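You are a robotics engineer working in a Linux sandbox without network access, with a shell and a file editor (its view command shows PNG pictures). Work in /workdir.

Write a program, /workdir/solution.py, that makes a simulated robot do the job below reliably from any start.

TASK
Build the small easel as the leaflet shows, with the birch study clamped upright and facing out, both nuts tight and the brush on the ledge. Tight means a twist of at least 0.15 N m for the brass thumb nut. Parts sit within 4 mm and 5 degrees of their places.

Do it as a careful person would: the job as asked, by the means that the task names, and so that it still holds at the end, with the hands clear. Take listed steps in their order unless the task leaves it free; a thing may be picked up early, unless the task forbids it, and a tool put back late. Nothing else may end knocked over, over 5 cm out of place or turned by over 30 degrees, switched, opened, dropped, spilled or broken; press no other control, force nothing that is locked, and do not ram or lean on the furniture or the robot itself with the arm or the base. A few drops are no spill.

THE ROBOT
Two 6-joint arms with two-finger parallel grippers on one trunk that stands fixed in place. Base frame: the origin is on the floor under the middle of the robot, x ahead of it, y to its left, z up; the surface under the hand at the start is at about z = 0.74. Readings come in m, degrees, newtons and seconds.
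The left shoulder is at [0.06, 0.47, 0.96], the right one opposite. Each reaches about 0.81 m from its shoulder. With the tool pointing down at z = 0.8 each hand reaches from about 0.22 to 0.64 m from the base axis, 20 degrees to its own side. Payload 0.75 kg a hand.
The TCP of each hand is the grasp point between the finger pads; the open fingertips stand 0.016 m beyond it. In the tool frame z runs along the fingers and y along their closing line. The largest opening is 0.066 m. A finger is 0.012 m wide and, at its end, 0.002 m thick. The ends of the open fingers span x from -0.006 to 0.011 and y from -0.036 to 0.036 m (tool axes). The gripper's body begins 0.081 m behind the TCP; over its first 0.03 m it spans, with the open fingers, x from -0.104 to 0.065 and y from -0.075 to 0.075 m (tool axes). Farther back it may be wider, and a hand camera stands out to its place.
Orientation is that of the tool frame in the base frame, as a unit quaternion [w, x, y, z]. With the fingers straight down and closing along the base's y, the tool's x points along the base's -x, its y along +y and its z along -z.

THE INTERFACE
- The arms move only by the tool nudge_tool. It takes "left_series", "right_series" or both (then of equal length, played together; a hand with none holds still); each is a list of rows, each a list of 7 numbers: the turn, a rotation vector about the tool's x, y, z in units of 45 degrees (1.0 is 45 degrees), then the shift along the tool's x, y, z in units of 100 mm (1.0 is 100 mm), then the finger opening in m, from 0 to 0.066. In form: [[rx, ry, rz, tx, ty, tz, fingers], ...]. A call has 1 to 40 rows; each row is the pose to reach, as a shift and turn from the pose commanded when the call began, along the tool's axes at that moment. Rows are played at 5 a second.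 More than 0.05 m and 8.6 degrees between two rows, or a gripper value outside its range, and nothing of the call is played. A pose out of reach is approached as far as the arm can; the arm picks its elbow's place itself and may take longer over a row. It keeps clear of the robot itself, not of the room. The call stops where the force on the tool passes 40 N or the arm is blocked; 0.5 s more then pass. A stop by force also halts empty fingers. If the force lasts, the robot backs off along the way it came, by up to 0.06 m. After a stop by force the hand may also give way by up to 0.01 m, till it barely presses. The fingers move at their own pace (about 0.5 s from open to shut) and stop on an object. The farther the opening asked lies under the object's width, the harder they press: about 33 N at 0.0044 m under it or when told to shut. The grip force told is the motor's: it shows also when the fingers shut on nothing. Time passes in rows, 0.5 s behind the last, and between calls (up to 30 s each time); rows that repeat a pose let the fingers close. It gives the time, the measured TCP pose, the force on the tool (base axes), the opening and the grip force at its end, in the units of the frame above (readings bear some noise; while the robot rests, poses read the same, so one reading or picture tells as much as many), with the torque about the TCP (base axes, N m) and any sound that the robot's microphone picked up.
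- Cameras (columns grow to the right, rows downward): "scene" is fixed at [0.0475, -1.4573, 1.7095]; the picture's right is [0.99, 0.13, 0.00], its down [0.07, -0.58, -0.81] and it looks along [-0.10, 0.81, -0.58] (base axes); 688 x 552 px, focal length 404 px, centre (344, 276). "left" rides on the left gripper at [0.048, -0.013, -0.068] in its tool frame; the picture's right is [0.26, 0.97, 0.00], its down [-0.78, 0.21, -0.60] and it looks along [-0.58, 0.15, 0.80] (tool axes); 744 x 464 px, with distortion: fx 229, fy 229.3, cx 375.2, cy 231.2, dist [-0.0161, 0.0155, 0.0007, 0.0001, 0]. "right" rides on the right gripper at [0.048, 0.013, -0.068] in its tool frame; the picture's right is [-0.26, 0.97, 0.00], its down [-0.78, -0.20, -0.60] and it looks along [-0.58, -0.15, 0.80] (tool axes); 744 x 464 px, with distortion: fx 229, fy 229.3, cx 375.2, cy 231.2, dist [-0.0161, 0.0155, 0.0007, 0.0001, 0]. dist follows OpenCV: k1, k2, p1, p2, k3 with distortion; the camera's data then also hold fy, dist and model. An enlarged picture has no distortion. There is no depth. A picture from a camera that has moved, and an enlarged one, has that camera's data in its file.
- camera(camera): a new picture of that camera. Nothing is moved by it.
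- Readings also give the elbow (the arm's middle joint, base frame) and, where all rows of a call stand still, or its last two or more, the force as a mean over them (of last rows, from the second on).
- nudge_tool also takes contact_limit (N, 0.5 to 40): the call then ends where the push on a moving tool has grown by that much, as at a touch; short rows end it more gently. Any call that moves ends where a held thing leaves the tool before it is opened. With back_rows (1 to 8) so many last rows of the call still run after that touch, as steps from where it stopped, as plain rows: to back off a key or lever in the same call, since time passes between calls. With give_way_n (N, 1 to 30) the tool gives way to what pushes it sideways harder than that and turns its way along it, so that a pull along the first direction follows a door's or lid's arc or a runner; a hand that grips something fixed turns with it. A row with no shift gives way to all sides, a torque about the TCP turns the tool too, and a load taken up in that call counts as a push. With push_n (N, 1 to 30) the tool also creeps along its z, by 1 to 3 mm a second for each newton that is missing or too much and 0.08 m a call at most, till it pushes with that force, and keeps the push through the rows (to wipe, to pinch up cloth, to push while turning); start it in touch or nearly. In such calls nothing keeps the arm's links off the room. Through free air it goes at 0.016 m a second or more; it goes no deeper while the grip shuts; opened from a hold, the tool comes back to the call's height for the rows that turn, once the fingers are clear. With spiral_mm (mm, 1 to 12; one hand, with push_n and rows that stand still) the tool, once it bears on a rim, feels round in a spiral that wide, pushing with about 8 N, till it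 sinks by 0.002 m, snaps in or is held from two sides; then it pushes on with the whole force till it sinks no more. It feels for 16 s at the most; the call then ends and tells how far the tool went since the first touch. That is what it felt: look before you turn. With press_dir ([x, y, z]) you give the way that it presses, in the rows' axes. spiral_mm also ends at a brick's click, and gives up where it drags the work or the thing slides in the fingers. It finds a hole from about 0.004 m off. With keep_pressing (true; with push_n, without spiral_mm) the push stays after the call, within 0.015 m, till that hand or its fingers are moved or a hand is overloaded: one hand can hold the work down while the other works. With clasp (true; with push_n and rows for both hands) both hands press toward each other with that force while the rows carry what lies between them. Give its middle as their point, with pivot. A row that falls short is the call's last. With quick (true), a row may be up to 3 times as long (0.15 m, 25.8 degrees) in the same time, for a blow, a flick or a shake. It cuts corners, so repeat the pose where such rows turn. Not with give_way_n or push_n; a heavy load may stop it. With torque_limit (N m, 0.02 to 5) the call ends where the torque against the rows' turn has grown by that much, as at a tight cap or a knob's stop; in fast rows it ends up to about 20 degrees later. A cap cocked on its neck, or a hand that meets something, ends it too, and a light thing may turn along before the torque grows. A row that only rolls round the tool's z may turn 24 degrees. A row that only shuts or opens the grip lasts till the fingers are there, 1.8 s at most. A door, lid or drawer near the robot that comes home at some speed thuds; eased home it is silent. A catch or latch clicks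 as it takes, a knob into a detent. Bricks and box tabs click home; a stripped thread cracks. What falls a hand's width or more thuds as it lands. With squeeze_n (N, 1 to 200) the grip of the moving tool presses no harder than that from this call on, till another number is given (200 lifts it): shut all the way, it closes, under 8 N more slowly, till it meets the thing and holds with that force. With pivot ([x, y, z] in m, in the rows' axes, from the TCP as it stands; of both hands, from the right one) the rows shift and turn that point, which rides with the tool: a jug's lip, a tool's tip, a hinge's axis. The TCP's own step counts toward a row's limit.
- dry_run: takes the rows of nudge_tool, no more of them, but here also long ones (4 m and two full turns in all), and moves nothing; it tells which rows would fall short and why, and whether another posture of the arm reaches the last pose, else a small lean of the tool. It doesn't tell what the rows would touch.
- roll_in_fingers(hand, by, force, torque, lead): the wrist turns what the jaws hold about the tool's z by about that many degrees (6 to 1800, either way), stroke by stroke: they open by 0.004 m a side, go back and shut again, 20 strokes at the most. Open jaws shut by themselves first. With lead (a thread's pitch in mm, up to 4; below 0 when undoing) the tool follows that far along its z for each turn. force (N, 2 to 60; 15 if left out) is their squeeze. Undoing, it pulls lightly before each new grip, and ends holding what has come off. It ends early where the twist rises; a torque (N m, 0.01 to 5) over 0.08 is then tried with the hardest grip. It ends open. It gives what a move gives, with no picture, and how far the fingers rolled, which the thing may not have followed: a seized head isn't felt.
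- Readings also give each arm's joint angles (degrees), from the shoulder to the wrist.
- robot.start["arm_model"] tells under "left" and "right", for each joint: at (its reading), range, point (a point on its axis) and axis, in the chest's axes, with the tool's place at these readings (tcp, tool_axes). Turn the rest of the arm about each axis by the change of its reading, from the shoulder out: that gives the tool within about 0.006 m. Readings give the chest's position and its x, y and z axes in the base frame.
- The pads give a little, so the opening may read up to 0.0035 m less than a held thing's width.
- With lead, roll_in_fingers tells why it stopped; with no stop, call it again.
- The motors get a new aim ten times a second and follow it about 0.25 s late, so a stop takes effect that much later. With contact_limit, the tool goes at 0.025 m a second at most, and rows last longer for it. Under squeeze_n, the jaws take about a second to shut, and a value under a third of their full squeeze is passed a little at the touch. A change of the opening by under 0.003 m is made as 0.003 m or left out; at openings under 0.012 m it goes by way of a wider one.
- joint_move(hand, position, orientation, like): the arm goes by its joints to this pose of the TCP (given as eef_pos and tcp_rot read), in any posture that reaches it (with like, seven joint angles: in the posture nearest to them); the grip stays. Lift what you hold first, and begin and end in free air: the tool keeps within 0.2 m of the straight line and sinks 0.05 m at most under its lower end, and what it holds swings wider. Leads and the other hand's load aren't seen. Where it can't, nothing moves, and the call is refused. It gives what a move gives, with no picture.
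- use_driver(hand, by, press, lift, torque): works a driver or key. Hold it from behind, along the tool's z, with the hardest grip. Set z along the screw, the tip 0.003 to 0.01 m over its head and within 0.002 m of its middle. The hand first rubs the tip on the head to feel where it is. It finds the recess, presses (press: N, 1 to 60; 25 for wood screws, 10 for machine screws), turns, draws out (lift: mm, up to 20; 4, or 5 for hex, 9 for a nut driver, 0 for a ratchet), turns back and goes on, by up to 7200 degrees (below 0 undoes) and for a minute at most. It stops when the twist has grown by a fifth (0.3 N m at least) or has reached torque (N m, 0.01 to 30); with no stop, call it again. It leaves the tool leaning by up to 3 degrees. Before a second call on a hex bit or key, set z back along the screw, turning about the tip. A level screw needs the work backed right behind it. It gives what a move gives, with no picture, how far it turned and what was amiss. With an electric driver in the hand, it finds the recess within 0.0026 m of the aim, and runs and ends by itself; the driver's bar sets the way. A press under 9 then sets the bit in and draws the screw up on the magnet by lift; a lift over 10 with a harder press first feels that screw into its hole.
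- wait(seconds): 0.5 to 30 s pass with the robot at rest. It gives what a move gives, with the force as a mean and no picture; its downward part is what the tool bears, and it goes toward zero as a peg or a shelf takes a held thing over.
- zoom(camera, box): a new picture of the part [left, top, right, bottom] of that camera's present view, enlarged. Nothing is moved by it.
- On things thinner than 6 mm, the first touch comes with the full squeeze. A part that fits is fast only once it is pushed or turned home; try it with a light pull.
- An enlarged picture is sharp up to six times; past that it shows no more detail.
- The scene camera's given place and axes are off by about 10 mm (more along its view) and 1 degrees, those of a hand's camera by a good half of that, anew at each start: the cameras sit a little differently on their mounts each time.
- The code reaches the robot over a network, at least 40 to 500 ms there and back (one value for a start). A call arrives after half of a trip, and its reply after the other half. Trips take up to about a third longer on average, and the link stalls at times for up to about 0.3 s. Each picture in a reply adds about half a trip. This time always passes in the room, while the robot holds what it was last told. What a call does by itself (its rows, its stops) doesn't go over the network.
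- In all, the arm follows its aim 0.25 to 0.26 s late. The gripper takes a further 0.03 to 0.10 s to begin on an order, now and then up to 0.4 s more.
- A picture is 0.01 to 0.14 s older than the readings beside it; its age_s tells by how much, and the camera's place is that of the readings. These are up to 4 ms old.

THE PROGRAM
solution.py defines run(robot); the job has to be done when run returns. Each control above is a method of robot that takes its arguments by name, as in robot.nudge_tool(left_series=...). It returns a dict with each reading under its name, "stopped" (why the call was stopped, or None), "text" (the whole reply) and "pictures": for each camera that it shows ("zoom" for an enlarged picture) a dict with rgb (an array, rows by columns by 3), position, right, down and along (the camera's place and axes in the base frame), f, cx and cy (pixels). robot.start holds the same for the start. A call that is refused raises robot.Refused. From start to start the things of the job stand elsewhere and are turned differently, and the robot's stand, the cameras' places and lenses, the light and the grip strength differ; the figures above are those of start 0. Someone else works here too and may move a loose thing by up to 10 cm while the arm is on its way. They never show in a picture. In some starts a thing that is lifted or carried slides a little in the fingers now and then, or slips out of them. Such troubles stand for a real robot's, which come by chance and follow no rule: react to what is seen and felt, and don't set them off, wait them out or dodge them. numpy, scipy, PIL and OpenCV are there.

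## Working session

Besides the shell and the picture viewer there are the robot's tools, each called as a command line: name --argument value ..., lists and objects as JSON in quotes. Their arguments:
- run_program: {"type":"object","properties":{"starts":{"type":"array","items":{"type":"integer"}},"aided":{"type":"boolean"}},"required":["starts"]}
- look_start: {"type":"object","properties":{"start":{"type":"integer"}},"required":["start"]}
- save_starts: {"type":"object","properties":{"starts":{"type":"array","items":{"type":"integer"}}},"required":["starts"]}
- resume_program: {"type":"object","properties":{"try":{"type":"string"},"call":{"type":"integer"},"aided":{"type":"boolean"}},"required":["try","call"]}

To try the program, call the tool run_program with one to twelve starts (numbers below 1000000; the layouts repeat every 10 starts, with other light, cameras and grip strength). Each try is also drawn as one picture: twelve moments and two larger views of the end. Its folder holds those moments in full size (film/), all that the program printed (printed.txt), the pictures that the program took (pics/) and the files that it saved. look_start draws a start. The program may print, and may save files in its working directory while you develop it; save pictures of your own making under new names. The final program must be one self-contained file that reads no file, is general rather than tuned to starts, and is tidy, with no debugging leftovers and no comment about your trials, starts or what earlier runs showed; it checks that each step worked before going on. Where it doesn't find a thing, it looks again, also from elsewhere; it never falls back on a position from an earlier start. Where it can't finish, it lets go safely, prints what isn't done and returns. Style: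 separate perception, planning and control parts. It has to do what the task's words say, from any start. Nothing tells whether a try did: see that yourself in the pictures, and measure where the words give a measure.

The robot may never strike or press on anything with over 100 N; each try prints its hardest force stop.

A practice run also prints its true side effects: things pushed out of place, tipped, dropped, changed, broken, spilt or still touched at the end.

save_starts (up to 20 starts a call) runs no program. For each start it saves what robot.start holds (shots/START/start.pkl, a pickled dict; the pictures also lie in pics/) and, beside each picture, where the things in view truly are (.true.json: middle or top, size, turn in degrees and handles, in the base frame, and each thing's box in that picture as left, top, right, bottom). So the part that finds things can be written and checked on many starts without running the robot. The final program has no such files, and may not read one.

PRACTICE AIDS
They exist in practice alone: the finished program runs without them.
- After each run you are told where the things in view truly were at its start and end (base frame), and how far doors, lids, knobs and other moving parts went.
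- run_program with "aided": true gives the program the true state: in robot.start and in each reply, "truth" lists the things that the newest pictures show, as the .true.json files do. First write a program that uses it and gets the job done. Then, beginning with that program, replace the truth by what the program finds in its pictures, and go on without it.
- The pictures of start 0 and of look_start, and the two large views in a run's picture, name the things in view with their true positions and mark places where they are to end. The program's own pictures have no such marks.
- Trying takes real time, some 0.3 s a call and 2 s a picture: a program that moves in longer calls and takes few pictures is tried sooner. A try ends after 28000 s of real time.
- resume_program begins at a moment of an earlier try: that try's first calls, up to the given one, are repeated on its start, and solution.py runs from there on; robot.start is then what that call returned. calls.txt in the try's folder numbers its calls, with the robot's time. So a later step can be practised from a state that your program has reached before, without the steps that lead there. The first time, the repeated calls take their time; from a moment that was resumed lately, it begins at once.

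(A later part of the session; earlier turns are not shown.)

```bash
cd /workdir && cat src/k_planner.py
```

```text
# ============================================================================
# PLANNING 3: the next step that brings a part nearer to its seat, and where to watch from
# ============================================================================

# action: "seat", "hand over" or "lay". place: the part's pose at the end of it. grasp: that of the other hand.
Step = collections.namedtuple("Step", "action cost place grasp")
RESTING = {side: np.array([shift(x, sign * y, z) @ ry(180) for x, y, z in ((0.3, 0.43, 1.06), (0.3, 0.55, 1.1), (0.38, 0.45, 1.13))])
           for side, sign in zip(SIDES, (1, -1))}
BACKS = np.array([shift(z=-back) for back in (0, STAND_OFF / 2, STAND_OFF)])


class Planner:
    def __init__(self, tracker):
        self.tracker, self.rng = tracker, np.random.default_rng(0)
        self.setbacks, self.tried = collections.Counter(), collections.defaultdict(list)

    def scenery(self, without=()):
        """The bodies of the room and of all parts that no hand holds."""
        tracker = self.tracker
        bodies = [(ROBOT_AND_TABLE, tracker.place("trunk"))]
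        if tracker.knows("board"):
            bodies.append((BEYOND_BOARD, tracker.place("board")))
        free = [name for name in tracker.parts() if name not in without and tracker.parent[name] not in SIDES]
        return bodies + [(shape_of(name), tracker.place(name)) for name in free]

    def arm(self, side, angles=None):
        """The bodies of an arm and of what it holds."""
        tracker = self.tracker
        bodies = arm_bodies(tracker.linkage(side), side, tracker.angles(side) if angles is None else angles, tracker.opening[side])
        return bodies + [(shape_of(name), bodies[-1][1] @ tracker.local[name]) for name in tracker.children(side)]

    def space(self, side, bodies):
        """The room for an arm with what it holds."""
        name = self.tracker.held(side)
        return Space(self.tracker.linkage(side), side, bodies, name and (shape_of(name), self.tracker.local[name]))

    def stand_off(self, side, tool, opening):
        """How far back along the fingers from a pose of the tool the hand is clear of things, or as clear as it gets."""
        backs, space = STAND_OFF + 0.015 * np.arange(6), self.space(side, self.scenery() + self.arm(OTHER[side]))
        postures = space.linkage.solve(np.array([tool @ shift(z=-back) for back in backs]))
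        gaps, within = np.full(len(backs), -FAR), np.isfinite(postures).all(axis=1)
        if not within[0]:
            return STAND_OFF / 2
        gaps[within] = space.gaps(postures[within], opening)
        usable = np.minimum.accumulate(gaps) > min(gaps[0] - 0.002, 0.004)
        return backs[np.where(usable, np.minimum(gaps, PATH_GAP + 0.004) - 0.05 * backs, -1).argmax()]

    def route(self, side, goal, gap=-0.002):
        space, opening = self.space(side, self.scenery() + self.arm(OTHER[side])), self.tracker.opening[side]
        return space.route(self.tracker.angles(side), goal, opening, self.rng) if space.gaps(goal[None], opening)[0] > gap else None

    def costs(self, side, name, grasps, places, lift=EZ * LIFT, without=()):
        """For each grasp and place, the cost of taking the part from there or of setting it down.
        In the grasp that it is held in, or when no other way was found, the fingers may just touch something."""
        if not len(grasps) or not len(places):
            return np.full((len(grasps), max(1, len(places))), np.inf)
        lines = lines_of(np.array(places), grasps, lift)
        space = Space(self.tracker.linkage(side), side, self.scenery((name, *without)))
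        gap = -0.001 if self.setbacks["no way"] or len(grasps) == 1 and self.tracker.parent[name] == side else WORK_GAP
        cost = space.cost_along(lines.reshape(-1, *lines.shape[2:]), np.repeat(grasps.openings, len(places)), gap)
        return cost.reshape(len(grasps), len(places)) + ((grasps.twists(kind(name), np.array(places)) / 0.08) ** 2 if lift.any() else 0)

    # ---- seats

    def easel(self):
        return self.tracker.place("base") @ SOCKETS

    def seats(self, name):
        """The poses in the room, all alike, of the first seat for this kind of part that is still free."""
        tracker, fitting = self.tracker, FITTINGS_OF[kind(name)]
        taken = [tracker.place(other)[:3, 3] for other in tracker.children("base") if kind(other) == kind(name) and other != name]
        seats = [self.easel() @ seat for seat in fitting.seats]
        seat = next(seat for seat in seats if all(np.linalg.norm(seat[:3, 3] - spot) > 0.03 for spot in taken))
        return seat @ np.array(fitting.alike)

    def way_up(self, name):
        """The way from a seat, for each unit of height. The brush comes in at a slant, as it rolls off the lower finger."""
        return self.easel()[:3, :3] @ (EZ - 0.4 * EX * (name == "brush"))

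    def over_seat(self, name, seat, height):
        """The pose at a height over a seat (in the base's axes), with the part's holes round the posts as they really stand."""
        tracker = self.tracker
        place, holes, crossings = shift(*self.way_up(name) * height) @ tracker.place("base") @ seat, [], []
        for post in self.posts(name, seat, height):
            relative = inv(place) @ tracker.place(post)
            crossings.append(relative[:2, 3] - relative[:2, 2] * relative[2, 3] / relative[2, 2])
            holes.append((0, POST_GAP * round(crossings[-1][1] / POST_GAP)))
        if not holes:
            return place
        holes, misses = np.array(holes), np.array(crossings) - holes
        yaw = -(holes[:, 1] @ misses[:, 0]) / (holes[:, 1] @ holes[:, 1] + 1e-9)
        return place @ shift(*misses.mean(axis=0)) @ rz(np.degrees(yaw))

    def offsets(self, name, seat):
        """Where a part's tips are from their way down to a seat, and how high above it, in the sockets' axes."""
        tips, axes = np.outer(FITTINGS_OF[kind(name)].tips, EY), self.easel()[:3, :3]
        now = apply(self.tracker.place(name), tips)
        height = ((now - apply(self.over_seat(name, seat, 0), tips)) @ axes)[:, 2].mean()
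        return (now - apply(self.over_seat(name, seat, height), tips)) @ axes + height * EZ

    def progress(self, name):
        """Tells whether a part is "seated", has "entered" its way down and stuck, or is "loose"."""
        place, fitting = self.tracker.place(name), FITTINGS_OF[kind(name)]
        seat = min(self.seats(name), key=lambda seat: np.dot(apart(seat, place), (1000, 1)))
        offsets, turned = self.offsets(name, inv(self.tracker.place("base")) @ seat), apart(seat, place)[1]
        aside, height = np.abs(offsets[:, :2]).max(), offsets[:, 2].max()
        if aside < 0.004 and height < 0.0035 + fitting.drop * (kind(name) == "nut") and turned < 7:
            return "seated"
        return "entered" if aside < 0.008 and height < fitting.gates[0] + 0.003 and turned < 15 else "loose"

    def approach(self, name):
        """From where a part comes to its seat, as a shift in the room."""
        aside = self.easel()[:3, :3] @ (-0.03, 0, 0.01) * (name == "study")
        return shift(*aside + self.way_up(name) * FITTINGS_OF[kind(name)].top)

    def posts(self, name, seat, height=0.0):
        """The posts that guide a part at a height over its seat (in the base's axes). The rail meets the mast before the studs."""
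        tracker = self.tracker
        wanted = {"ledge": "upright", "rail": "mast" if height > 0.035 else "upright", "nut": "upright", "clamp": "mast"}.get(kind(name))
        posts = [post for post in tracker.children("base") if kind(post) == wanted]
        return [post for post in posts if kind(name) != "nut" or abs(tracker.local[post][1, 3] - seat[1, 3]) < 0.03]

    def seating_costs(self, side, name, grasps):
        """For each grasp and each of the seat's poses. A pose of the hand that has been tried in vain costs more."""
        fitting, seats = FITTINGS_OF[kind(name)], self.seats(name)
        seats = self.over_seat(name, inv(self.tracker.place("base")) @ seats[0], 0) @ inv(seats[0]) @ seats
        drop = self.way_up(name) * fitting.drop
        extra = awkwardness(name, grasps)
        costs, usable = extra[:, None] + 10 * np.abs(np.array(fitting.alike)[:, 1, 3]), np.isfinite(extra)
        costs[usable] += self.costs(side, name, grasps[usable], shift(*drop) @ seats, self.approach(name)[:3, 3] - drop)
        for tool in self.tried[name] if kind(name) != "nut" else ():
            costs += 1.5 * np.all(np.abs(seats @ grasps.poses[:, None] - tool)[..., :3, 2:] < (0.25, 0.015), axis=(2, 3))
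        return costs

    def final_grasps(self, name):
        """For each arm the best grasps in which it can seat the part."""
        grasps = grasps_of(kind(name))
        return {side: grasps.best(self.seating_costs(side, name, grasps).min(axis=1), 400) for side in SIDES}

    # ---- steps with a part in the hand: each gives, for the best of some grasps, its index and the Step

    def seat(self, side, name, grasps, finals):
        costs = self.seating_costs(side, name, grasps) + grasps.costs[:, None]
        index, seat = np.unravel_index(costs.argmin(), costs.shape)
        return index, Step("seat", costs[index, seat], self.seats(name)[seat], None)

    def hand_over(self, side, name, grasps, finals):
        best = 0, Step("hand over", np.inf, None, None)
        for rank, index in enumerate(grasps.varied(30)):
            if grasps.costs[index] < best[1].cost - 0.5 and (rank < 14 or best[1].place is None):
                step = self.meeting(side, name, grasps[index], finals[OTHER[side]])
                best = min(best, (index, step), key=lambda entry: entry[1].cost)
        return best

    def beside(self, side, grasp, wanted):
        """The best of the other hand's wanted grasps that leave room for a grasp of this one."""
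        if not len(wanted):
            return wanted
        hand = HANDS[side], finger_blocks(round(1000 * grasp.openings[0]))
        giver = Obstacles([(shape, tool) for tool in grasp.poses[0] @ BACKS for shape in hand])
        gaps = np.min([giver.hand_gaps(OTHER[side], wanted.poses @ back, wanted.openings, 0.025) for back in BACKS], axis=0)
        return wanted.best(np.where(gaps > 0.008, 0.01 / np.maximum(gaps, 0.008) - 0.3, np.inf), 24)

    def meeting(self, side, name, grasp, wanted):
        """A pose in the air at which the other hand can take the part in one of the wanted grasps."""
        tracker, other, none = self.tracker, OTHER[side], Step("hand over", np.inf, None, None)
        wanted = self.beside(side, grasp, wanted)
        if not len(wanted):
            return none
        turns = Rotation.random(2500, random_state=self.rng).as_matrix()
        middles = self.rng.uniform((0.28, -0.16, 0.93), (0.52, 0.16, 1.18), (len(turns), 3))
        places = poses(turns, middles - turns @ shape_of(name).centre)
        own = tracker.linkage(side).solve(places[:, None] @ grasp.poses[0] @ BACKS)
        free = np.isfinite(own).all(axis=(1, 2))
        places, own = places[free], own[free]
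        theirs = tracker.linkage(other).solve(places[:, None, None] @ wanted.poses[:, None] @ BACKS)
        costs = wanted.costs + strain(theirs).max(axis=2) + strain(own).max(axis=1)[:, None]
        costs += np.nan_to_num(self.way(other, theirs[:, :, 0]) + self.way(side, own[:, :1]))
        scenery = self.scenery((name,))
        for flat in np.argsort(costs, axis=None)[:60]:
            at, index = np.unravel_index(flat, costs.shape)
            if not np.isfinite(costs[at, index]):
                break
            arms = {side: (own[at], grasp.openings[0]), other: (theirs[at, index], wanted.openings[index])}
            gaps = [Obstacles(scenery).gaps_of(shape_of(name), places[at:at + 1])[0] - 0.02]
            for arm, (angles, opening) in arms.items():
                facing = arm_bodies(tracker.linkage(OTHER[arm]), OTHER[arm], arms[OTHER[arm]][0][0], arms[OTHER[arm]][1])
                load = shape_of(name), inv(grasp.poses[0] if arm == side else wanted.poses[index])
                gaps.append(Space(tracker.linkage(arm), arm, facing).gaps(angles, opening).min() - 0.007)
                gaps.append(Space(tracker.linkage(arm), arm, scenery, load).gaps(angles, opening).min() - PATH_GAP)
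            if min(gaps) > 0:
                return Step("hand over", grasp.costs[0] + costs[at, index], places[at], wanted[index])
        return none

    def way(self, side, angles):
        """A small cost for the way that an arm has to go."""
        return 0.3 * np.abs(angles - self.tracker.angles(side)) @ LEVERS

    def spots(self, name, way, count=2500):
        """Free poses on the board at which the part could be laid."""
        board, shape = self.tracker.place("board"), shape_of(name)
        if name == "study":
            return board @ HOLDER[None]
        points = apply(board, np.c_[self.rng.uniform(-BOARD_HALF, BOARD_HALF, (count, 2)), np.zeros(count)])
        yaws = poses(spin(2, self.rng.uniform(0, 360, count)), points * [1, 1, 0])
        places = yaws @ laid(name, way)
        corners = np.einsum("nij,cj->nci", (inv(board) @ places)[:, :2], np.c_[shape.corners.reshape(-1, 3), np.ones(8 * len(shape.corners))])
        places = places[np.all(np.abs(corners) < BOARD_HALF - 0.012, axis=(1, 2))]
        others = [body for body in self.scenery((name, "board")) if body[0] is not ROBOT_AND_TABLE] + [(FITTINGS, board)]
        return places[Obstacles(others).gaps_of(shape, places, 0.025) > 0.018]

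    def strains(self, side, grasps, places):
        """For each place, the least cost of reaching it in one of some grasps, whatever is in the way."""
        return (strain(self.tracker.linkage(side).solve(places[:, None] @ grasps.poses)) + grasps.costs).min(axis=1, initial=np.inf)

    def lay_for(self, side, name, grasps, takers, spots, count=250):
        """Laying the part on one of some spots, from which an arm can take it in one of its grasps (takers).
        Only so many spots are checked for room, those first that the arms reach best."""
        none, alike = (0, Step("lay", np.inf, None, None)), np.array([move for move in FITTINGS_OF[kind(name)].alike if not move[:3, 3].any()])
        if not len(spots):
            return none
        slants = ((spots[0] @ alike)[:, 2, :3] @ grasps.poses[:, :3, 2].T).min(axis=0)
        tried = np.argsort(grasps.costs + 10 * np.maximum(slants + 0.7, 0))[:80 if len(alike) < 3 else 12]
        own = np.min([self.strains(side, grasps[tried], spots @ move) for move in alike], axis=0)
        hopes = own + np.min([self.strains(arm, wanted, spots) for arm, wanted in takers.items()], axis=0)
        best = np.argsort(hopes)[:min(count, np.isfinite(hopes).sum())]
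        if not len(best):
            return none
        later = np.min([(self.costs(arm, name, wanted, spots[best]) + wanted.costs[:, None]).min(axis=0, initial=np.inf)
                        for arm, wanted in takers.items()], axis=0)
        good = np.argsort(later + own[best])[:min(120, 12000 // (len(tried) * len(alike)))]
        places = (spots[best[good], None] @ alike).reshape(-1, 4, 4)
        costs = self.costs(side, name, grasps[tried], places) + grasps.costs[tried, None] + np.repeat(later[good], len(alike))
        index, spot = np.unravel_index(costs.argmin(), costs.shape)
        return tried[index], Step("lay", costs[index, spot], places[spot], None)

    def lay(self, side, name, grasps, finals):
        takers = {arm: wanted[self.spread_out(wanted, 24)] for arm, wanted in finals.items()}
        return self.lay_for(side, name, grasps, takers, self.spots(name, WAYS_TO_LIE[kind(name)][0]))

    def lay_to_pass(self, side, name, grasps, finals):
        """Laying the part where an arm can take it so as to hand it over for seating."""
        usual, takers = WAYS_TO_LIE[kind(name)][0], {}
        sample = self.from_above(name, laid(name, usual))
        for arm in SIDES:
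            wanted = finals[OTHER[arm]][self.spread_out(finals[OTHER[arm]], 24)]
            takers[arm] = sample.best([self.beside(arm, sample[k], wanted).costs.min(initial=np.inf) for k in range(len(sample))], 24)
        return self.lay_for(side, name, grasps, takers, self.spots(name, usual))

    def spread_out(self, grasps, count):
        return self.rng.permutation(min(len(grasps), 4 * count))[:count]

    def lay_aside(self, side, name, grasps, finals, allowed=None):
        """Laying the part the usual way up where the other arm, or failing that this one, gets at it easily."""
        spots = self.spots(name, WAYS_TO_LIE[kind(name)][0])
        if allowed and len(spots):
            spots = spots[:400][allowed(spots[:400])]
        sample = self.from_above(name, laid(name, WAYS_TO_LIE[kind(name)][0]))
        takers = {OTHER[side]: sample, side: Grasps(sample.poses, sample.widths, sample.costs + (0.5 if allowed else 3))}
        return self.lay_for(side, name, grasps, takers, spots)

    def lay_over(self, side, name, grasps, finals):
        """Laying the part another way up, from which an arm can take it so as to lay it the usual way."""
        usual, *others = WAYS_TO_LIE[kind(name)]
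        takers = dict.fromkeys(SIDES, self.from_above(name, laid(name, usual), 150))
        options = [self.lay_for(side, name, grasps, takers, self.spots(name, way)[:300], 100) for way in others]
        return min(options, key=lambda option: option[1].cost, default=(0, Step("lay", np.inf, None, None)))

    def hand_back(self, side, name, grasps, finals):
        """Handing the part over so that it can be laid down, for a fresh start."""
        grasps_above = self.from_above(name, laid(name, WAYS_TO_LIE[kind(name)][0]), 400)
        return self.hand_over(side, name, grasps, {OTHER[side]: grasps_above.best(self.rng.uniform(0, 1, len(grasps_above)), 400)})

    def ways_down(self):
        """The kinds of step that bring a part back onto the board."""
        return self.lay_aside, self.hand_back, self.lay_over

    def choose(self, name, options, steps=None):
        """The simplest kind of step that is open to some arm in one of its grasps (options), at the least cost."""
        finals, best = self.final_grasps(name), None
        for extra, step_with in enumerate(steps or (self.seat, self.hand_over, self.lay, self.lay_to_pass, *self.ways_down())):
            if best and (best[0] < extra + 1.5 or extra > 2 and self.setbacks[best[3].action] < 2):
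                break
            for side, grasps in options.items():
                if len(grasps):
                    index, step = step_with(side, name, grasps, finals)
                    cost = step.cost + extra + 1.2 * self.setbacks[step.action]
                    if cost < (best[0] if best else np.inf):
                        best = cost, side, grasps[index], step
        return best and best[1:]

    def first_step(self, name, steps=None):
        """The arm and the grasp that should take up a part, with the Step to follow; or None."""
        grasps, place = grasps_of(kind(name)), self.tracker.place(name)
        whim = self.rng.uniform(0, self.setbacks["pick up"], len(grasps))
        return self.choose(name, {side: grasps.best(self.costs(side, name, grasps, [place])[:, 0] + whim, 400) for side in SIDES}, steps)

    def next_step(self, name, steps=None):
        """The same for a part that is held."""
        side = self.tracker.parent[name]
        grasp = Grasps([inv(self.tracker.local[name])], [self.tracker.opening[side]], [0.0])
        return self.choose(name, {side: grasp}, steps)

    # ---- dragging

    def nut_costs(self, bases):
        """For each pose of the base, the strain of the arm that can best turn both nuts from above."""
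        tools = np.array([[SOCKETS @ seat @ shift(z=height) @ rz(roll) @ ry(180) for seat in FITTINGS_OF["nut"].seats
                           for height in (0.01, 0.055)] for roll in (0, 180)])
        strains = [strain(self.tracker.linkage(side).solve(bases[:, None, None] @ tools)) for side in SIDES]
        return np.maximum(2 * np.min(strains, axis=(0, 2)).max(axis=1), 0.2)

    def lane(self, home, goal_costs):
        """Poses along which the easel can be dragged over the board to the best goal. All have the heading of home."""
        tracker, step = self.tracker, 0.006
        cells = np.stack(np.meshgrid(np.arange(-22, 6), np.arange(-44, 45)), axis=-1).reshape(-1, 2)
        places = home @ poses(np.tile(np.eye(3), (len(cells), 1, 1)), np.c_[cells * step, np.zeros(len(cells))])
        pads = np.array([apply_each(inv(tracker.place("board")) @ places, np.r_[pad, 0]) for pad in rectangle(0, 0, 0.07, 0.116)])
        inside = (BOARD_HALF - np.abs(pads[..., :2])).min(axis=(0, 2))
        loose = [(shape_of(name), tracker.place(name)) for name in tracker.children("room") if name not in ("base", "board")]
        gaps = Obstacles(loose + [(FITTINGS, tracker.place("board"))]).gaps_of(SHAPES["base"], places)
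        prices = 1 + (0.015 / np.maximum(np.minimum(gaps, inside), 0.001)) ** 2
        pairs = cKDTree(cells).query_pairs(2.3, output_type="ndarray")
        lengths = np.linalg.norm(np.diff(cells[pairs], axis=1)[:, 0], axis=1) * step * prices[pairs].mean(axis=1)
        start = np.linalg.norm(places[:, :3, 3] - tracker.place("base")[:3, 3], axis=1).argmin()
        ways, before = dijkstra(coo_matrix((lengths, pairs.T), (len(cells),) * 2), False, start, return_predecessors=True)
        costs = 3 * ways + goal_costs(places) + 0.1 * prices
        chain = [costs.argmin() if np.isfinite(costs.min()) else start]
        while chain[-1] != start:
            chain.append(before[chain[-1]])
        return places[chain[::-1]]

    def foresee(self):
        """A planner for the time when the finished frame has been dragged to where its nuts are turned; and the lane to there."""
        tracker = copy.deepcopy(self.tracker)
        later, home = Planner(tracker), tracker.place("base")
        for name in FRAME:
            tracker.add(name, "base", inv(home) @ later.seats(name)[0], np.zeros((6, 6)))
        lane = later.lane(home, later.nut_costs)
        tracker.local["base"] = lane[-1]
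        return later, lane

    def from_above(self, name, place, count=60):
        """A sample of the grasps that come from above on a part that lies so."""
        every = grasps_of(kind(name))
        steep = every[(place @ every.poses)[:, 2, 2] < -0.6]
        return steep[self.rng.permutation(len(steep))[:count]]

    def handy(self, name, places):
        """For some poses of a part that lie the same way up, whether an arm gets at it easily."""
        grasps = self.from_above(name, places[0])
        return np.min([self.costs(side, name, grasps, places).min(axis=0) for side in SIDES], axis=0) < 0.5

    def grasp_along(self, name, places):
        """The arm and the grasp that can drag a part through the most of some poses, and through how many; or None.
        Pulling is preferred, as the study tends to creep on an easel that is pushed."""
        every, start, riders, options = grasps_of(name, dragged=True), self.tracker.place(name), self.tracker.children(name), []
        pushing = every.poses[:, 1, 3] * (inv(start) @ places[-1])[1, 3] < 0
        for side in SIDES:
            liking = 1.5 * pushing + self.rng.uniform(0, self.setbacks["drag"], len(every))
            grasps = every.best(self.costs(side, name, every, [start], np.zeros(3))[:, 0] + liking, 3000 // len(places))
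            costs = np.maximum.accumulate(self.costs(side, name, grasps, places, np.zeros(3), riders), axis=1) + grasps.costs[:, None]
            costs += np.linspace(6, 0, len(places)) - 1.5 * (np.arange(len(places)) == len(places) - 1)
            if np.isfinite(costs).any():
                index, last = np.unravel_index(costs.argmin(), costs.shape)
                options.append((costs[index, last], side, grasps[index], last + 1))
        return min(options, key=lambda option: option[0])[1:] if options else None

    # ---- views

    def cameras(self, side, foci, distances, elevations, pitches, count=1500):
        """Camera poses within reach that have a focus so far above the picture's middle; their postures and costs."""
        rng, mount = self.rng, self.tracker.local[side + " camera"]
        around = spin(2, rng.uniform(0, 360, count)) @ spin(1, 90 + rng.uniform(*elevations, count))
        turns = around @ spin(2, rng.uniform(0, 360, count)) @ spin(0, -rng.uniform(*pitches, count))
        cameras = poses(turns, rng.choice(foci, count) - around[:, :, 2] * rng.uniform(*distances, (count, 1)))
        angles = self.tracker.linkage(side).solve(cameras @ inv(mount))
        within = np.isfinite(angles).all(axis=1)
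        return cameras[within], angles[within], strain(angles[within]) + self.way(side, angles[within])

    def free_among(self, side, angles, costs, bodies, count):
        """The indices of the cheapest postures that keep clear of some bodies."""
        order = np.argsort(costs)[:4 * count]
        return order[self.space(side, bodies).gaps(angles[order], self.tracker.opening[side]) > PATH_GAP + 0.006][:count]

    def overview(self, side, points, wants, shown):
        """High postures, the best first, that show most of some points by how much each is wanted; and that amount.
        shown tells for points in the camera's axes whether they are in its open view."""
        cameras, angles, costs = self.cameras(side, points[wants > 0.2 * wants.max()], (0.25, 0.46), (50, 90), (0, 35), 2500)
        local = np.einsum("npi,nij->npj", points - cameras[:, None, :3, 3], cameras[:, :3, :3])
        sharpness = ramp((cameras[:, 2, 3, None] - BOARD_TOP) / (local ** 2).sum(axis=2), 0.8, 2.2)
        gains = (shown(local) * sharpness) @ wants * (cameras[:, 2, 3] > BOARD_TOP + 0.24) / (1 + 0.3 * costs)
        best = self.free_among(side, angles, -gains, self.scenery(), 5)
        return angles[best], gains[best].max(initial=0)

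    def view(self, side, focus, subjects, distances=(0.12, 0.32), elevations=(5, 80), busy=(), used=()):
        """Postures, the best first, from which a camera sees the edges of some bodies (subjects) near the focus.
        They keep clear of the busy bodies, and differ from the camera positions already used."""
        bodies = self.scenery() + self.arm(OTHER[side])
        cameras, angles, costs = self.cameras(side, [focus], distances, elevations, (20, 33))
        best = self.free_among(side, angles, costs, bodies + list(busy), 70)
        cameras, angles, costs = cameras[best], angles[best], costs[best]
        solids = [solid for shape, place in bodies[2:] for solid in shape.solids_at(place)]
        for k, eye in enumerate(cameras[:, :3, 3]):
            costs[k] += 6 * np.linalg.norm(eye - focus) + sum(max(0, 2 - angle_between(eye - focus, old - focus) / 25) for old in used)
            moved = [(np.c_[planes[:, :3], planes[:, 3] - planes[:, :3] @ eye], centre - eye, radius) for planes, centre, radius in solids]
            for shape, place in subjects:
                points, _, _, seen = shape.contour(apply(inv(place), eye))
                points = apply(place, points)
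                near = np.argsort(np.linalg.norm(points - focus, axis=1))[:400:4]
                lengths = np.linalg.norm(np.cross(unit(points[near] - eye), shape.direction[near] @ place[:3, :3].T), axis=1)
                costs[k] -= 1.5 * np.log((lengths * (seen[near] & ~hidden(points[near] - eye, moved))).mean() + 0.02)
        return angles[np.argsort(costs)]
```

```bash
cd /workdir && cat dev/lg.sh; grep -n "STEP" runs/043_start157/log.txt | tail -5; cat runs/043_start157/printed.txt | tail -20
```

```text
#!/bin/bash
# lg.sh run from to [pattern to drop]
awk -v a=$2 -v b=$3 '$1>=a && $1<=b' /workdir/runs/$1*/log.txt | grep -v "CHECKP\|> find\|${4:-xxxx}" | sed 's/ \+/ /g; s/ \[\[.*//' | cut -d' ' -f2,4- | cut -c1-${W:-170}
761: 487   659 STEP 13
995: 647  1028 STEP 14
1192: 784  1355 STEP 15
1272: 836  1405 STEP 16
1287: 838  1414 STEP 17
Trying again: the brush is not where it was
Trying again: cannot find: brush
Trying again: cannot find: brush
Trying again: cannot find: brush
Not done: cannot find: brush
Not in place or not tight: brush
calls 1103 clock 1847.8 real 3569 cpu 135
```

```bash
cd /workdir && W=170 dev/lg.sh 043_start157 836 925 | head -150
```

```text
836 see 836 right base 0.75/217/s0.24 study 1.00/181
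836 * drag base [458.4 -78.3 751.2] yaw -1.4 wrist 1.9 friction 7.5 study [-35.5 -1.1 59.3] [-0. 1.6 -0.1]
836 = study [ 1.7 -1.1 0.8] [-0. 1.6 -0.1]
836 = ledge [0.7 0.2 0.7] [-0. -0.6 -0.1]
836 = upright 1 [ 0.1 -0.5 0.8] [-0.3 1.5 0.1]
836 = upright 2 [-0.1 -0.3 0.3] [-0.2 -1.8 -0.3]
836 = clamp [ 4.6 1.7 -1.4] [0.4 5. 0.2]
836 = nut 1 [-0.3 -6.4 0.3] [2.1 0.4 0.6]
836 = rail [-7.6 -0.6 -0.2] [ 0. -1.7 0.3]
836 = nut 2 [5.4 4.1 0.3] [-1.3 1.4 0.9]
836 = mast [-1.5 0.8 0.8] [-0.2 2.1 -0.3]
836 STEP 16
836 > visit study
836 > watch right [ 0.4 -0.1 0.9] [study]
837 move right 141mm err [-0.3 0.8 1.5] 0.2deg F [ 0.9 4.4 -1.8] w 37.2
838 see 838 right study 0.93/426
838 = study [ 1.4 -0.4 0.8] [ 0. 1.6 -0. ]
838 = ledge [0.7 0.2 0.7] [-0. -0.6 -0.1]
838 = upright 1 [ 0.1 -0.5 0.8] [-0.3 1.5 0.1]
838 = upright 2 [-0.1 -0.3 0.3] [-0.2 -1.8 -0.3]
838 = clamp [ 4.6 1.7 -1.4] [0.4 5. 0.2]
838 = nut 1 [-0.3 -6.4 0.3] [2.1 0.4 0.6]
838 = rail [-7.6 -0.6 -0.2] [ 0. -1.7 0.3]
838 = nut 2 [5.4 4.1 0.3] [-1.3 1.4 0.9]
838 = mast [-1.5 0.8 0.8] [-0.2 2.1 -0.3]
838 STEP 17
838 PLAN brush [right,pinch[ 0. 0. -1.5] z[ 0. -0. -1.] y[-1. -0. 0.],seat 0.3] [ 59. 35. 89. -35. 46. -7.]
838 > reach_for right brush pinch[ 0. 0. -1.5] z[ 0. -0. -1.] y[-1. -0. 0.]
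839 grip right 18.6 -> 18.2 0.0
840 move right 117mm err [-0.7 -1.3 -1.8] 0.2deg F [-0.1 0.4 1.2] w 18.2
840 grip right 18.6 -> 18.2 0.1
841 see 841 right BAD-base 0.47/61 brush 0.97/101
842 move right 28mm err [-0. -0.3 0.4] 0.1deg F [0. 0.1 1.4] w 18.2
843 see 843 right BAD-base 0.33/48 brush 0.92/95
844 move right 20mm err [-1.2 -0.6 -0.8] 0.2deg F [ 0.1 -0.3 1.9] w 18.2
845 move right 2mm err [-0.7 -0.5 -1.3] 0.3deg F [-2.4 -4. 1.4] w 18.2
846 move right 2mm err [1.7 0.8 3.1] 0.5deg F [ 0.7 2.6 -1.4] w 18.2
847 move right 4mm err [0.5 0.3 0.7] 0.2deg F [-0.7 -1.7 0.8] w 18.2
848 grip right 0.0 -> 9.8 30.0
849 move right 55mm err [ 0.4 -0. 1.9] 0.4deg F [-0.3 0.2 -3.4] w 9.8
850 see 850 right BAD-base 0.55/80 brush 0.80/66/s0.21
850 PLAN brush [right,pinch[ 0.7 34.9 -4.8] z[ 0.1 -0.1 -1. ] y[-1. 0. -0.1],seat 1.6] [ 62. 43. 76. -39. 56. -3.]
850 > park left
851 move left 466mm err [ 0.4 0.1 -0.5] 0.3deg F [ 3. -1.3 0.9] w 37.0
852 move right 107mm err [-0.5 -0.1 -0.5] 0.2deg F [-1.6 -4.2 -0.2] w 9.8
852 > watch left [ 0.4 -0.1 0.8] [brush,ledge]
853 move left 424mm err [ 0.4 -0.1 0.5] 0.3deg F [-5.9 4.2 -2.4] w 37.0
854 see 854 right ledge 0.78/264 brush 0.86/62
855 see 855 left base 0.95/136 ledge 0.65/366 BAD-brush 0.50/65/s0.12
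855 * brush offs [ 0.5 -6.7 47.5 -0.4 -6.7 49.3] turn [-0.8 2.4 0.2] doubt 2.18 pinch [ 0.7 42.6 -3.5] z [ 6.8 -3.5 -56.8]
855 > line_up 0.0290
856 move right 21mm err [-0.8 -1.3 -2.1] 0.5deg F [-0.6 -2.2 1.4] w 9.8
857 move right 3mm err [0.9 1.1 2.4] 0.3deg F [ 0.4 0.3 -2.4] w 9.8
858 move right 3mm err [-0.9 -0.2 -0.6] 0.5deg F [-1.3 -1.5 0.3] w 9.8
859 move right 1mm err [-0.2 -0.2 -0.1] 0.2deg F [-2.4 -3.6 0.4] w 9.8
860 see 860 right base 0.94/46 ledge 0.66/228 brush 0.87/61
861 see 861 left base 0.95/172 BAD-ledge 0.61/191 BAD-brush 0.38/137/s0.02
861 * brush offs [ 0.6 -0.4 28.8 -1. -0.3 30.1] turn [-0.8 1.9 -0.2] doubt 1.65 pinch [ 0.8 42.7 -3.4] z [ 8.9 -2.8 -56.5]
861 > watch left [ 0.4 -0.1 0.8] [brush,ledge]
862 move left 131mm err [-0.3 -1. 1.3] 0.2deg F [ 1.1 -0.1 1.9] w 37.0
863 move right 1mm err [-0.2 1.1 2.1] 0.2deg F [ 3. 5.2 -2.3] w 9.8
864 move right 2mm err [-0.5 -0. -1.4] 0.2deg F [-1.3 -2.3 1.7] w 9.8
865 see 865 right base 0.88/46 ledge 0.61/223 brush 0.87/60
866 see 866 left base 0.81/115 ledge 0.58/382 BAD-brush 0.46/29
866 * brush offs [-0.1 -0. 27.4 -1.7 -0. 28.5] turn [-0.8 1.8 -0.2] doubt 1.38 pinch [ 0.8 42.7 -3.2] z [ 10.8 -2.2 -56.2]
866 > watch left [ 0.4 -0.1 0.8] [brush,ledge]
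867 move left 106mm err [-0.2 -0.5 1.2] 0.3deg F [ 2.6 -1.6 -3.1] w 37.0
868 move right 2mm err [-0.2 0.4 1.1] 0.2deg F [ 2.9 5. -2.2] w 9.8
869 see 869 right base 0.81/45 ledge 0.61/225 brush 0.86/61
870 see 870 left base 0.74/253 ledge 0.66/393 BAD-brush 0.21/23/s0.01
870 * brush offs [-0. 0.2 30. -0.3 0.2 30. ] turn [-0.1 0.9 -0.1] doubt 1.23 pinch [ 0.9 42.8 -3.2] z [ 11.9 -2.1 -56. ]
870 > watch left [ 0.4 -0.1 0.8] [brush,ledge]
871 move left 151mm err [-0.1 -0.3 -3.7] 0.5deg F [-4.1 2.9 -2.4] w 37.0
872 move right 2mm err [-0.4 0.1 0.9] 0.3deg F [-0.1 0.6 2.2] w 9.8
873 see 873 right base 0.66/45 ledge 0.62/225 brush 0.84/61
874 see 874 left base 0.77/75 ledge 0.61/277 brush 0.99/19
874 * brush offs [ 1.9 0. 28.7 -4.6 0.2 31.7] turn [-2.7 0.5 -1.3] doubt 0.51 pinch [ 0.6 43. -2.3] z [ 12.5 1. -55.9]
875 move right 1mm err [-0.2 0.6 1.7] 0.2deg F [ 2. 3.9 -2.5] w 9.8
876 move right 2mm err [-0.2 0.1 0. ] 0.3deg F [-0.4 1.3 1. ] w 9.8
877 see 877 right base 0.59/46 ledge 0.64/226 brush 0.82/60
878 see 878 left base 0.79/77 ledge 0.58/282/s0.24 BAD-brush 0.49/40/s0.02
878 * brush offs [-0.1 0.1 29.3 -0.2 0.1 28.7] turn [ 0.2 0.1 -0.2] doubt 0.52 pinch [ 0.6 43. -2.4] z [ 12.6 0.9 -55.9]
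878 > lower 0.0130
879 move right 17mm contact err [ 0.5 -0.4 -0.5] 0.1deg F [-2.7 -3.5 1.5] w 9.8
880 see 880 right BAD-base 0.49/44 ledge 0.74/122 brush 0.72/61
881 see 881 left base 0.84/74 ledge 0.76/361 BAD-brush 0.52/35/s0.06
881 * brush offs [ 0. -0.7 12.8 0.9 -0.7 12.3] turn [0.4 1. 0.2] doubt 1.29 pinch [ 0.6 43.2 -2.5] z [ 13.7 0.5 -55.6]
881 > let_go right
883 grip right 17.8 -> 17.8 0.0
884 move right 50mm contact err [0.6 0.7 1.1] 0.3deg F [ 1.8 4.4 -1.9] w 17.9
885 see 885 left base 0.95/106 BAD-brush 0.40/107/s0.01
886 see 886 right BAD-base 0.48/66 BAD-brush 0.69/41/s0.15
886 > visit brush
886 > watch right [ 0.4 -0.1 0.8] [brush]
887 move right 29mm err [1.3 0.9 2.5] 0.4deg F [ 0.8 0.7 -2.9] w 17.9
888 see 888 right base 0.80/45 BAD-brush 0.43/115/s0.10
888 > watch left [ 0.4 -0.1 0.8] [brush]
889 move left 34mm err [ 0.1 0.4 -1.5] 0.2deg F [ 4.3 -4.3 0.6] w 37.0
890 see 890 left base 0.95/24 BAD-brush 0.25/104/s0.01
890 TROUBLE the brush is not where it was
891 see 891 left base 0.97/186
892 grip left 66.0 -> 65.9 0.1
893 grip right 66.0 -> 66.0 0.1
895 move right 283mm err [-0.3 -0.1 -0.4] 0.2deg F [3.5 2.9 1.3] w 66.0
897 see 896 right base 0.94/95 board 0.99/236
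898 move right 143mm err [-0.6 -0.1 -1.4] 0.2deg F [-3.6 -3.8 -2.3] w 66.0
900 see 899 right base 0.92/39 board 0.98/190
901 > park left
902 move left 423mm err [ 1. -0.1 -0.5] 0.2deg F [ 2.3 -1.7 0.8] w 65.9
903 move right 174mm err [-0.1 -0.2 -0.4] 0.3deg F [-2.9 -4.5 -0.3] w 66.0
905 see 904 right base 0.90/117 board 1.00/231
908 move right 359mm err [-0.4 0.1 1. ] 0.2deg F [6.2 5.5 2.9] w 66.0
910 see 909 right base 0.79/147 board 0.98/253
911 move right 45mm err [-0.7 0.5 0.8] 0.3deg F [5.8 4.7 3.4] w 66.0
912 see 912 right base 0.85/119 board 0.98/208
913 move left 202mm err [ 0.4 -0.6 0.7] 0.3deg F [-1.1 0.8 -0.1] w 65.9
915 see 914 left base 0.92/111 board 1.00/103
916 move right 158mm err [ 1.7 -0.7 0.8] 0.4deg F [3.2 1.4 0.5] w 66.0
917 see 917 right base 0.97/184 board 0.99/263
918 move left 140mm err [-0.2 -0.1 -0.6] 0.1deg F [-2.7 2.3 -0.5] w 65.9
920 see 919 left base 0.81/74 board 1.00/120
922 move right 90mm err [-0.2 -0.1 -1.4] 0.2deg F [-4.4 -0.6 -1.2] w 66.0
924 see 923 right base 0.97/56 board 0.94/152
```

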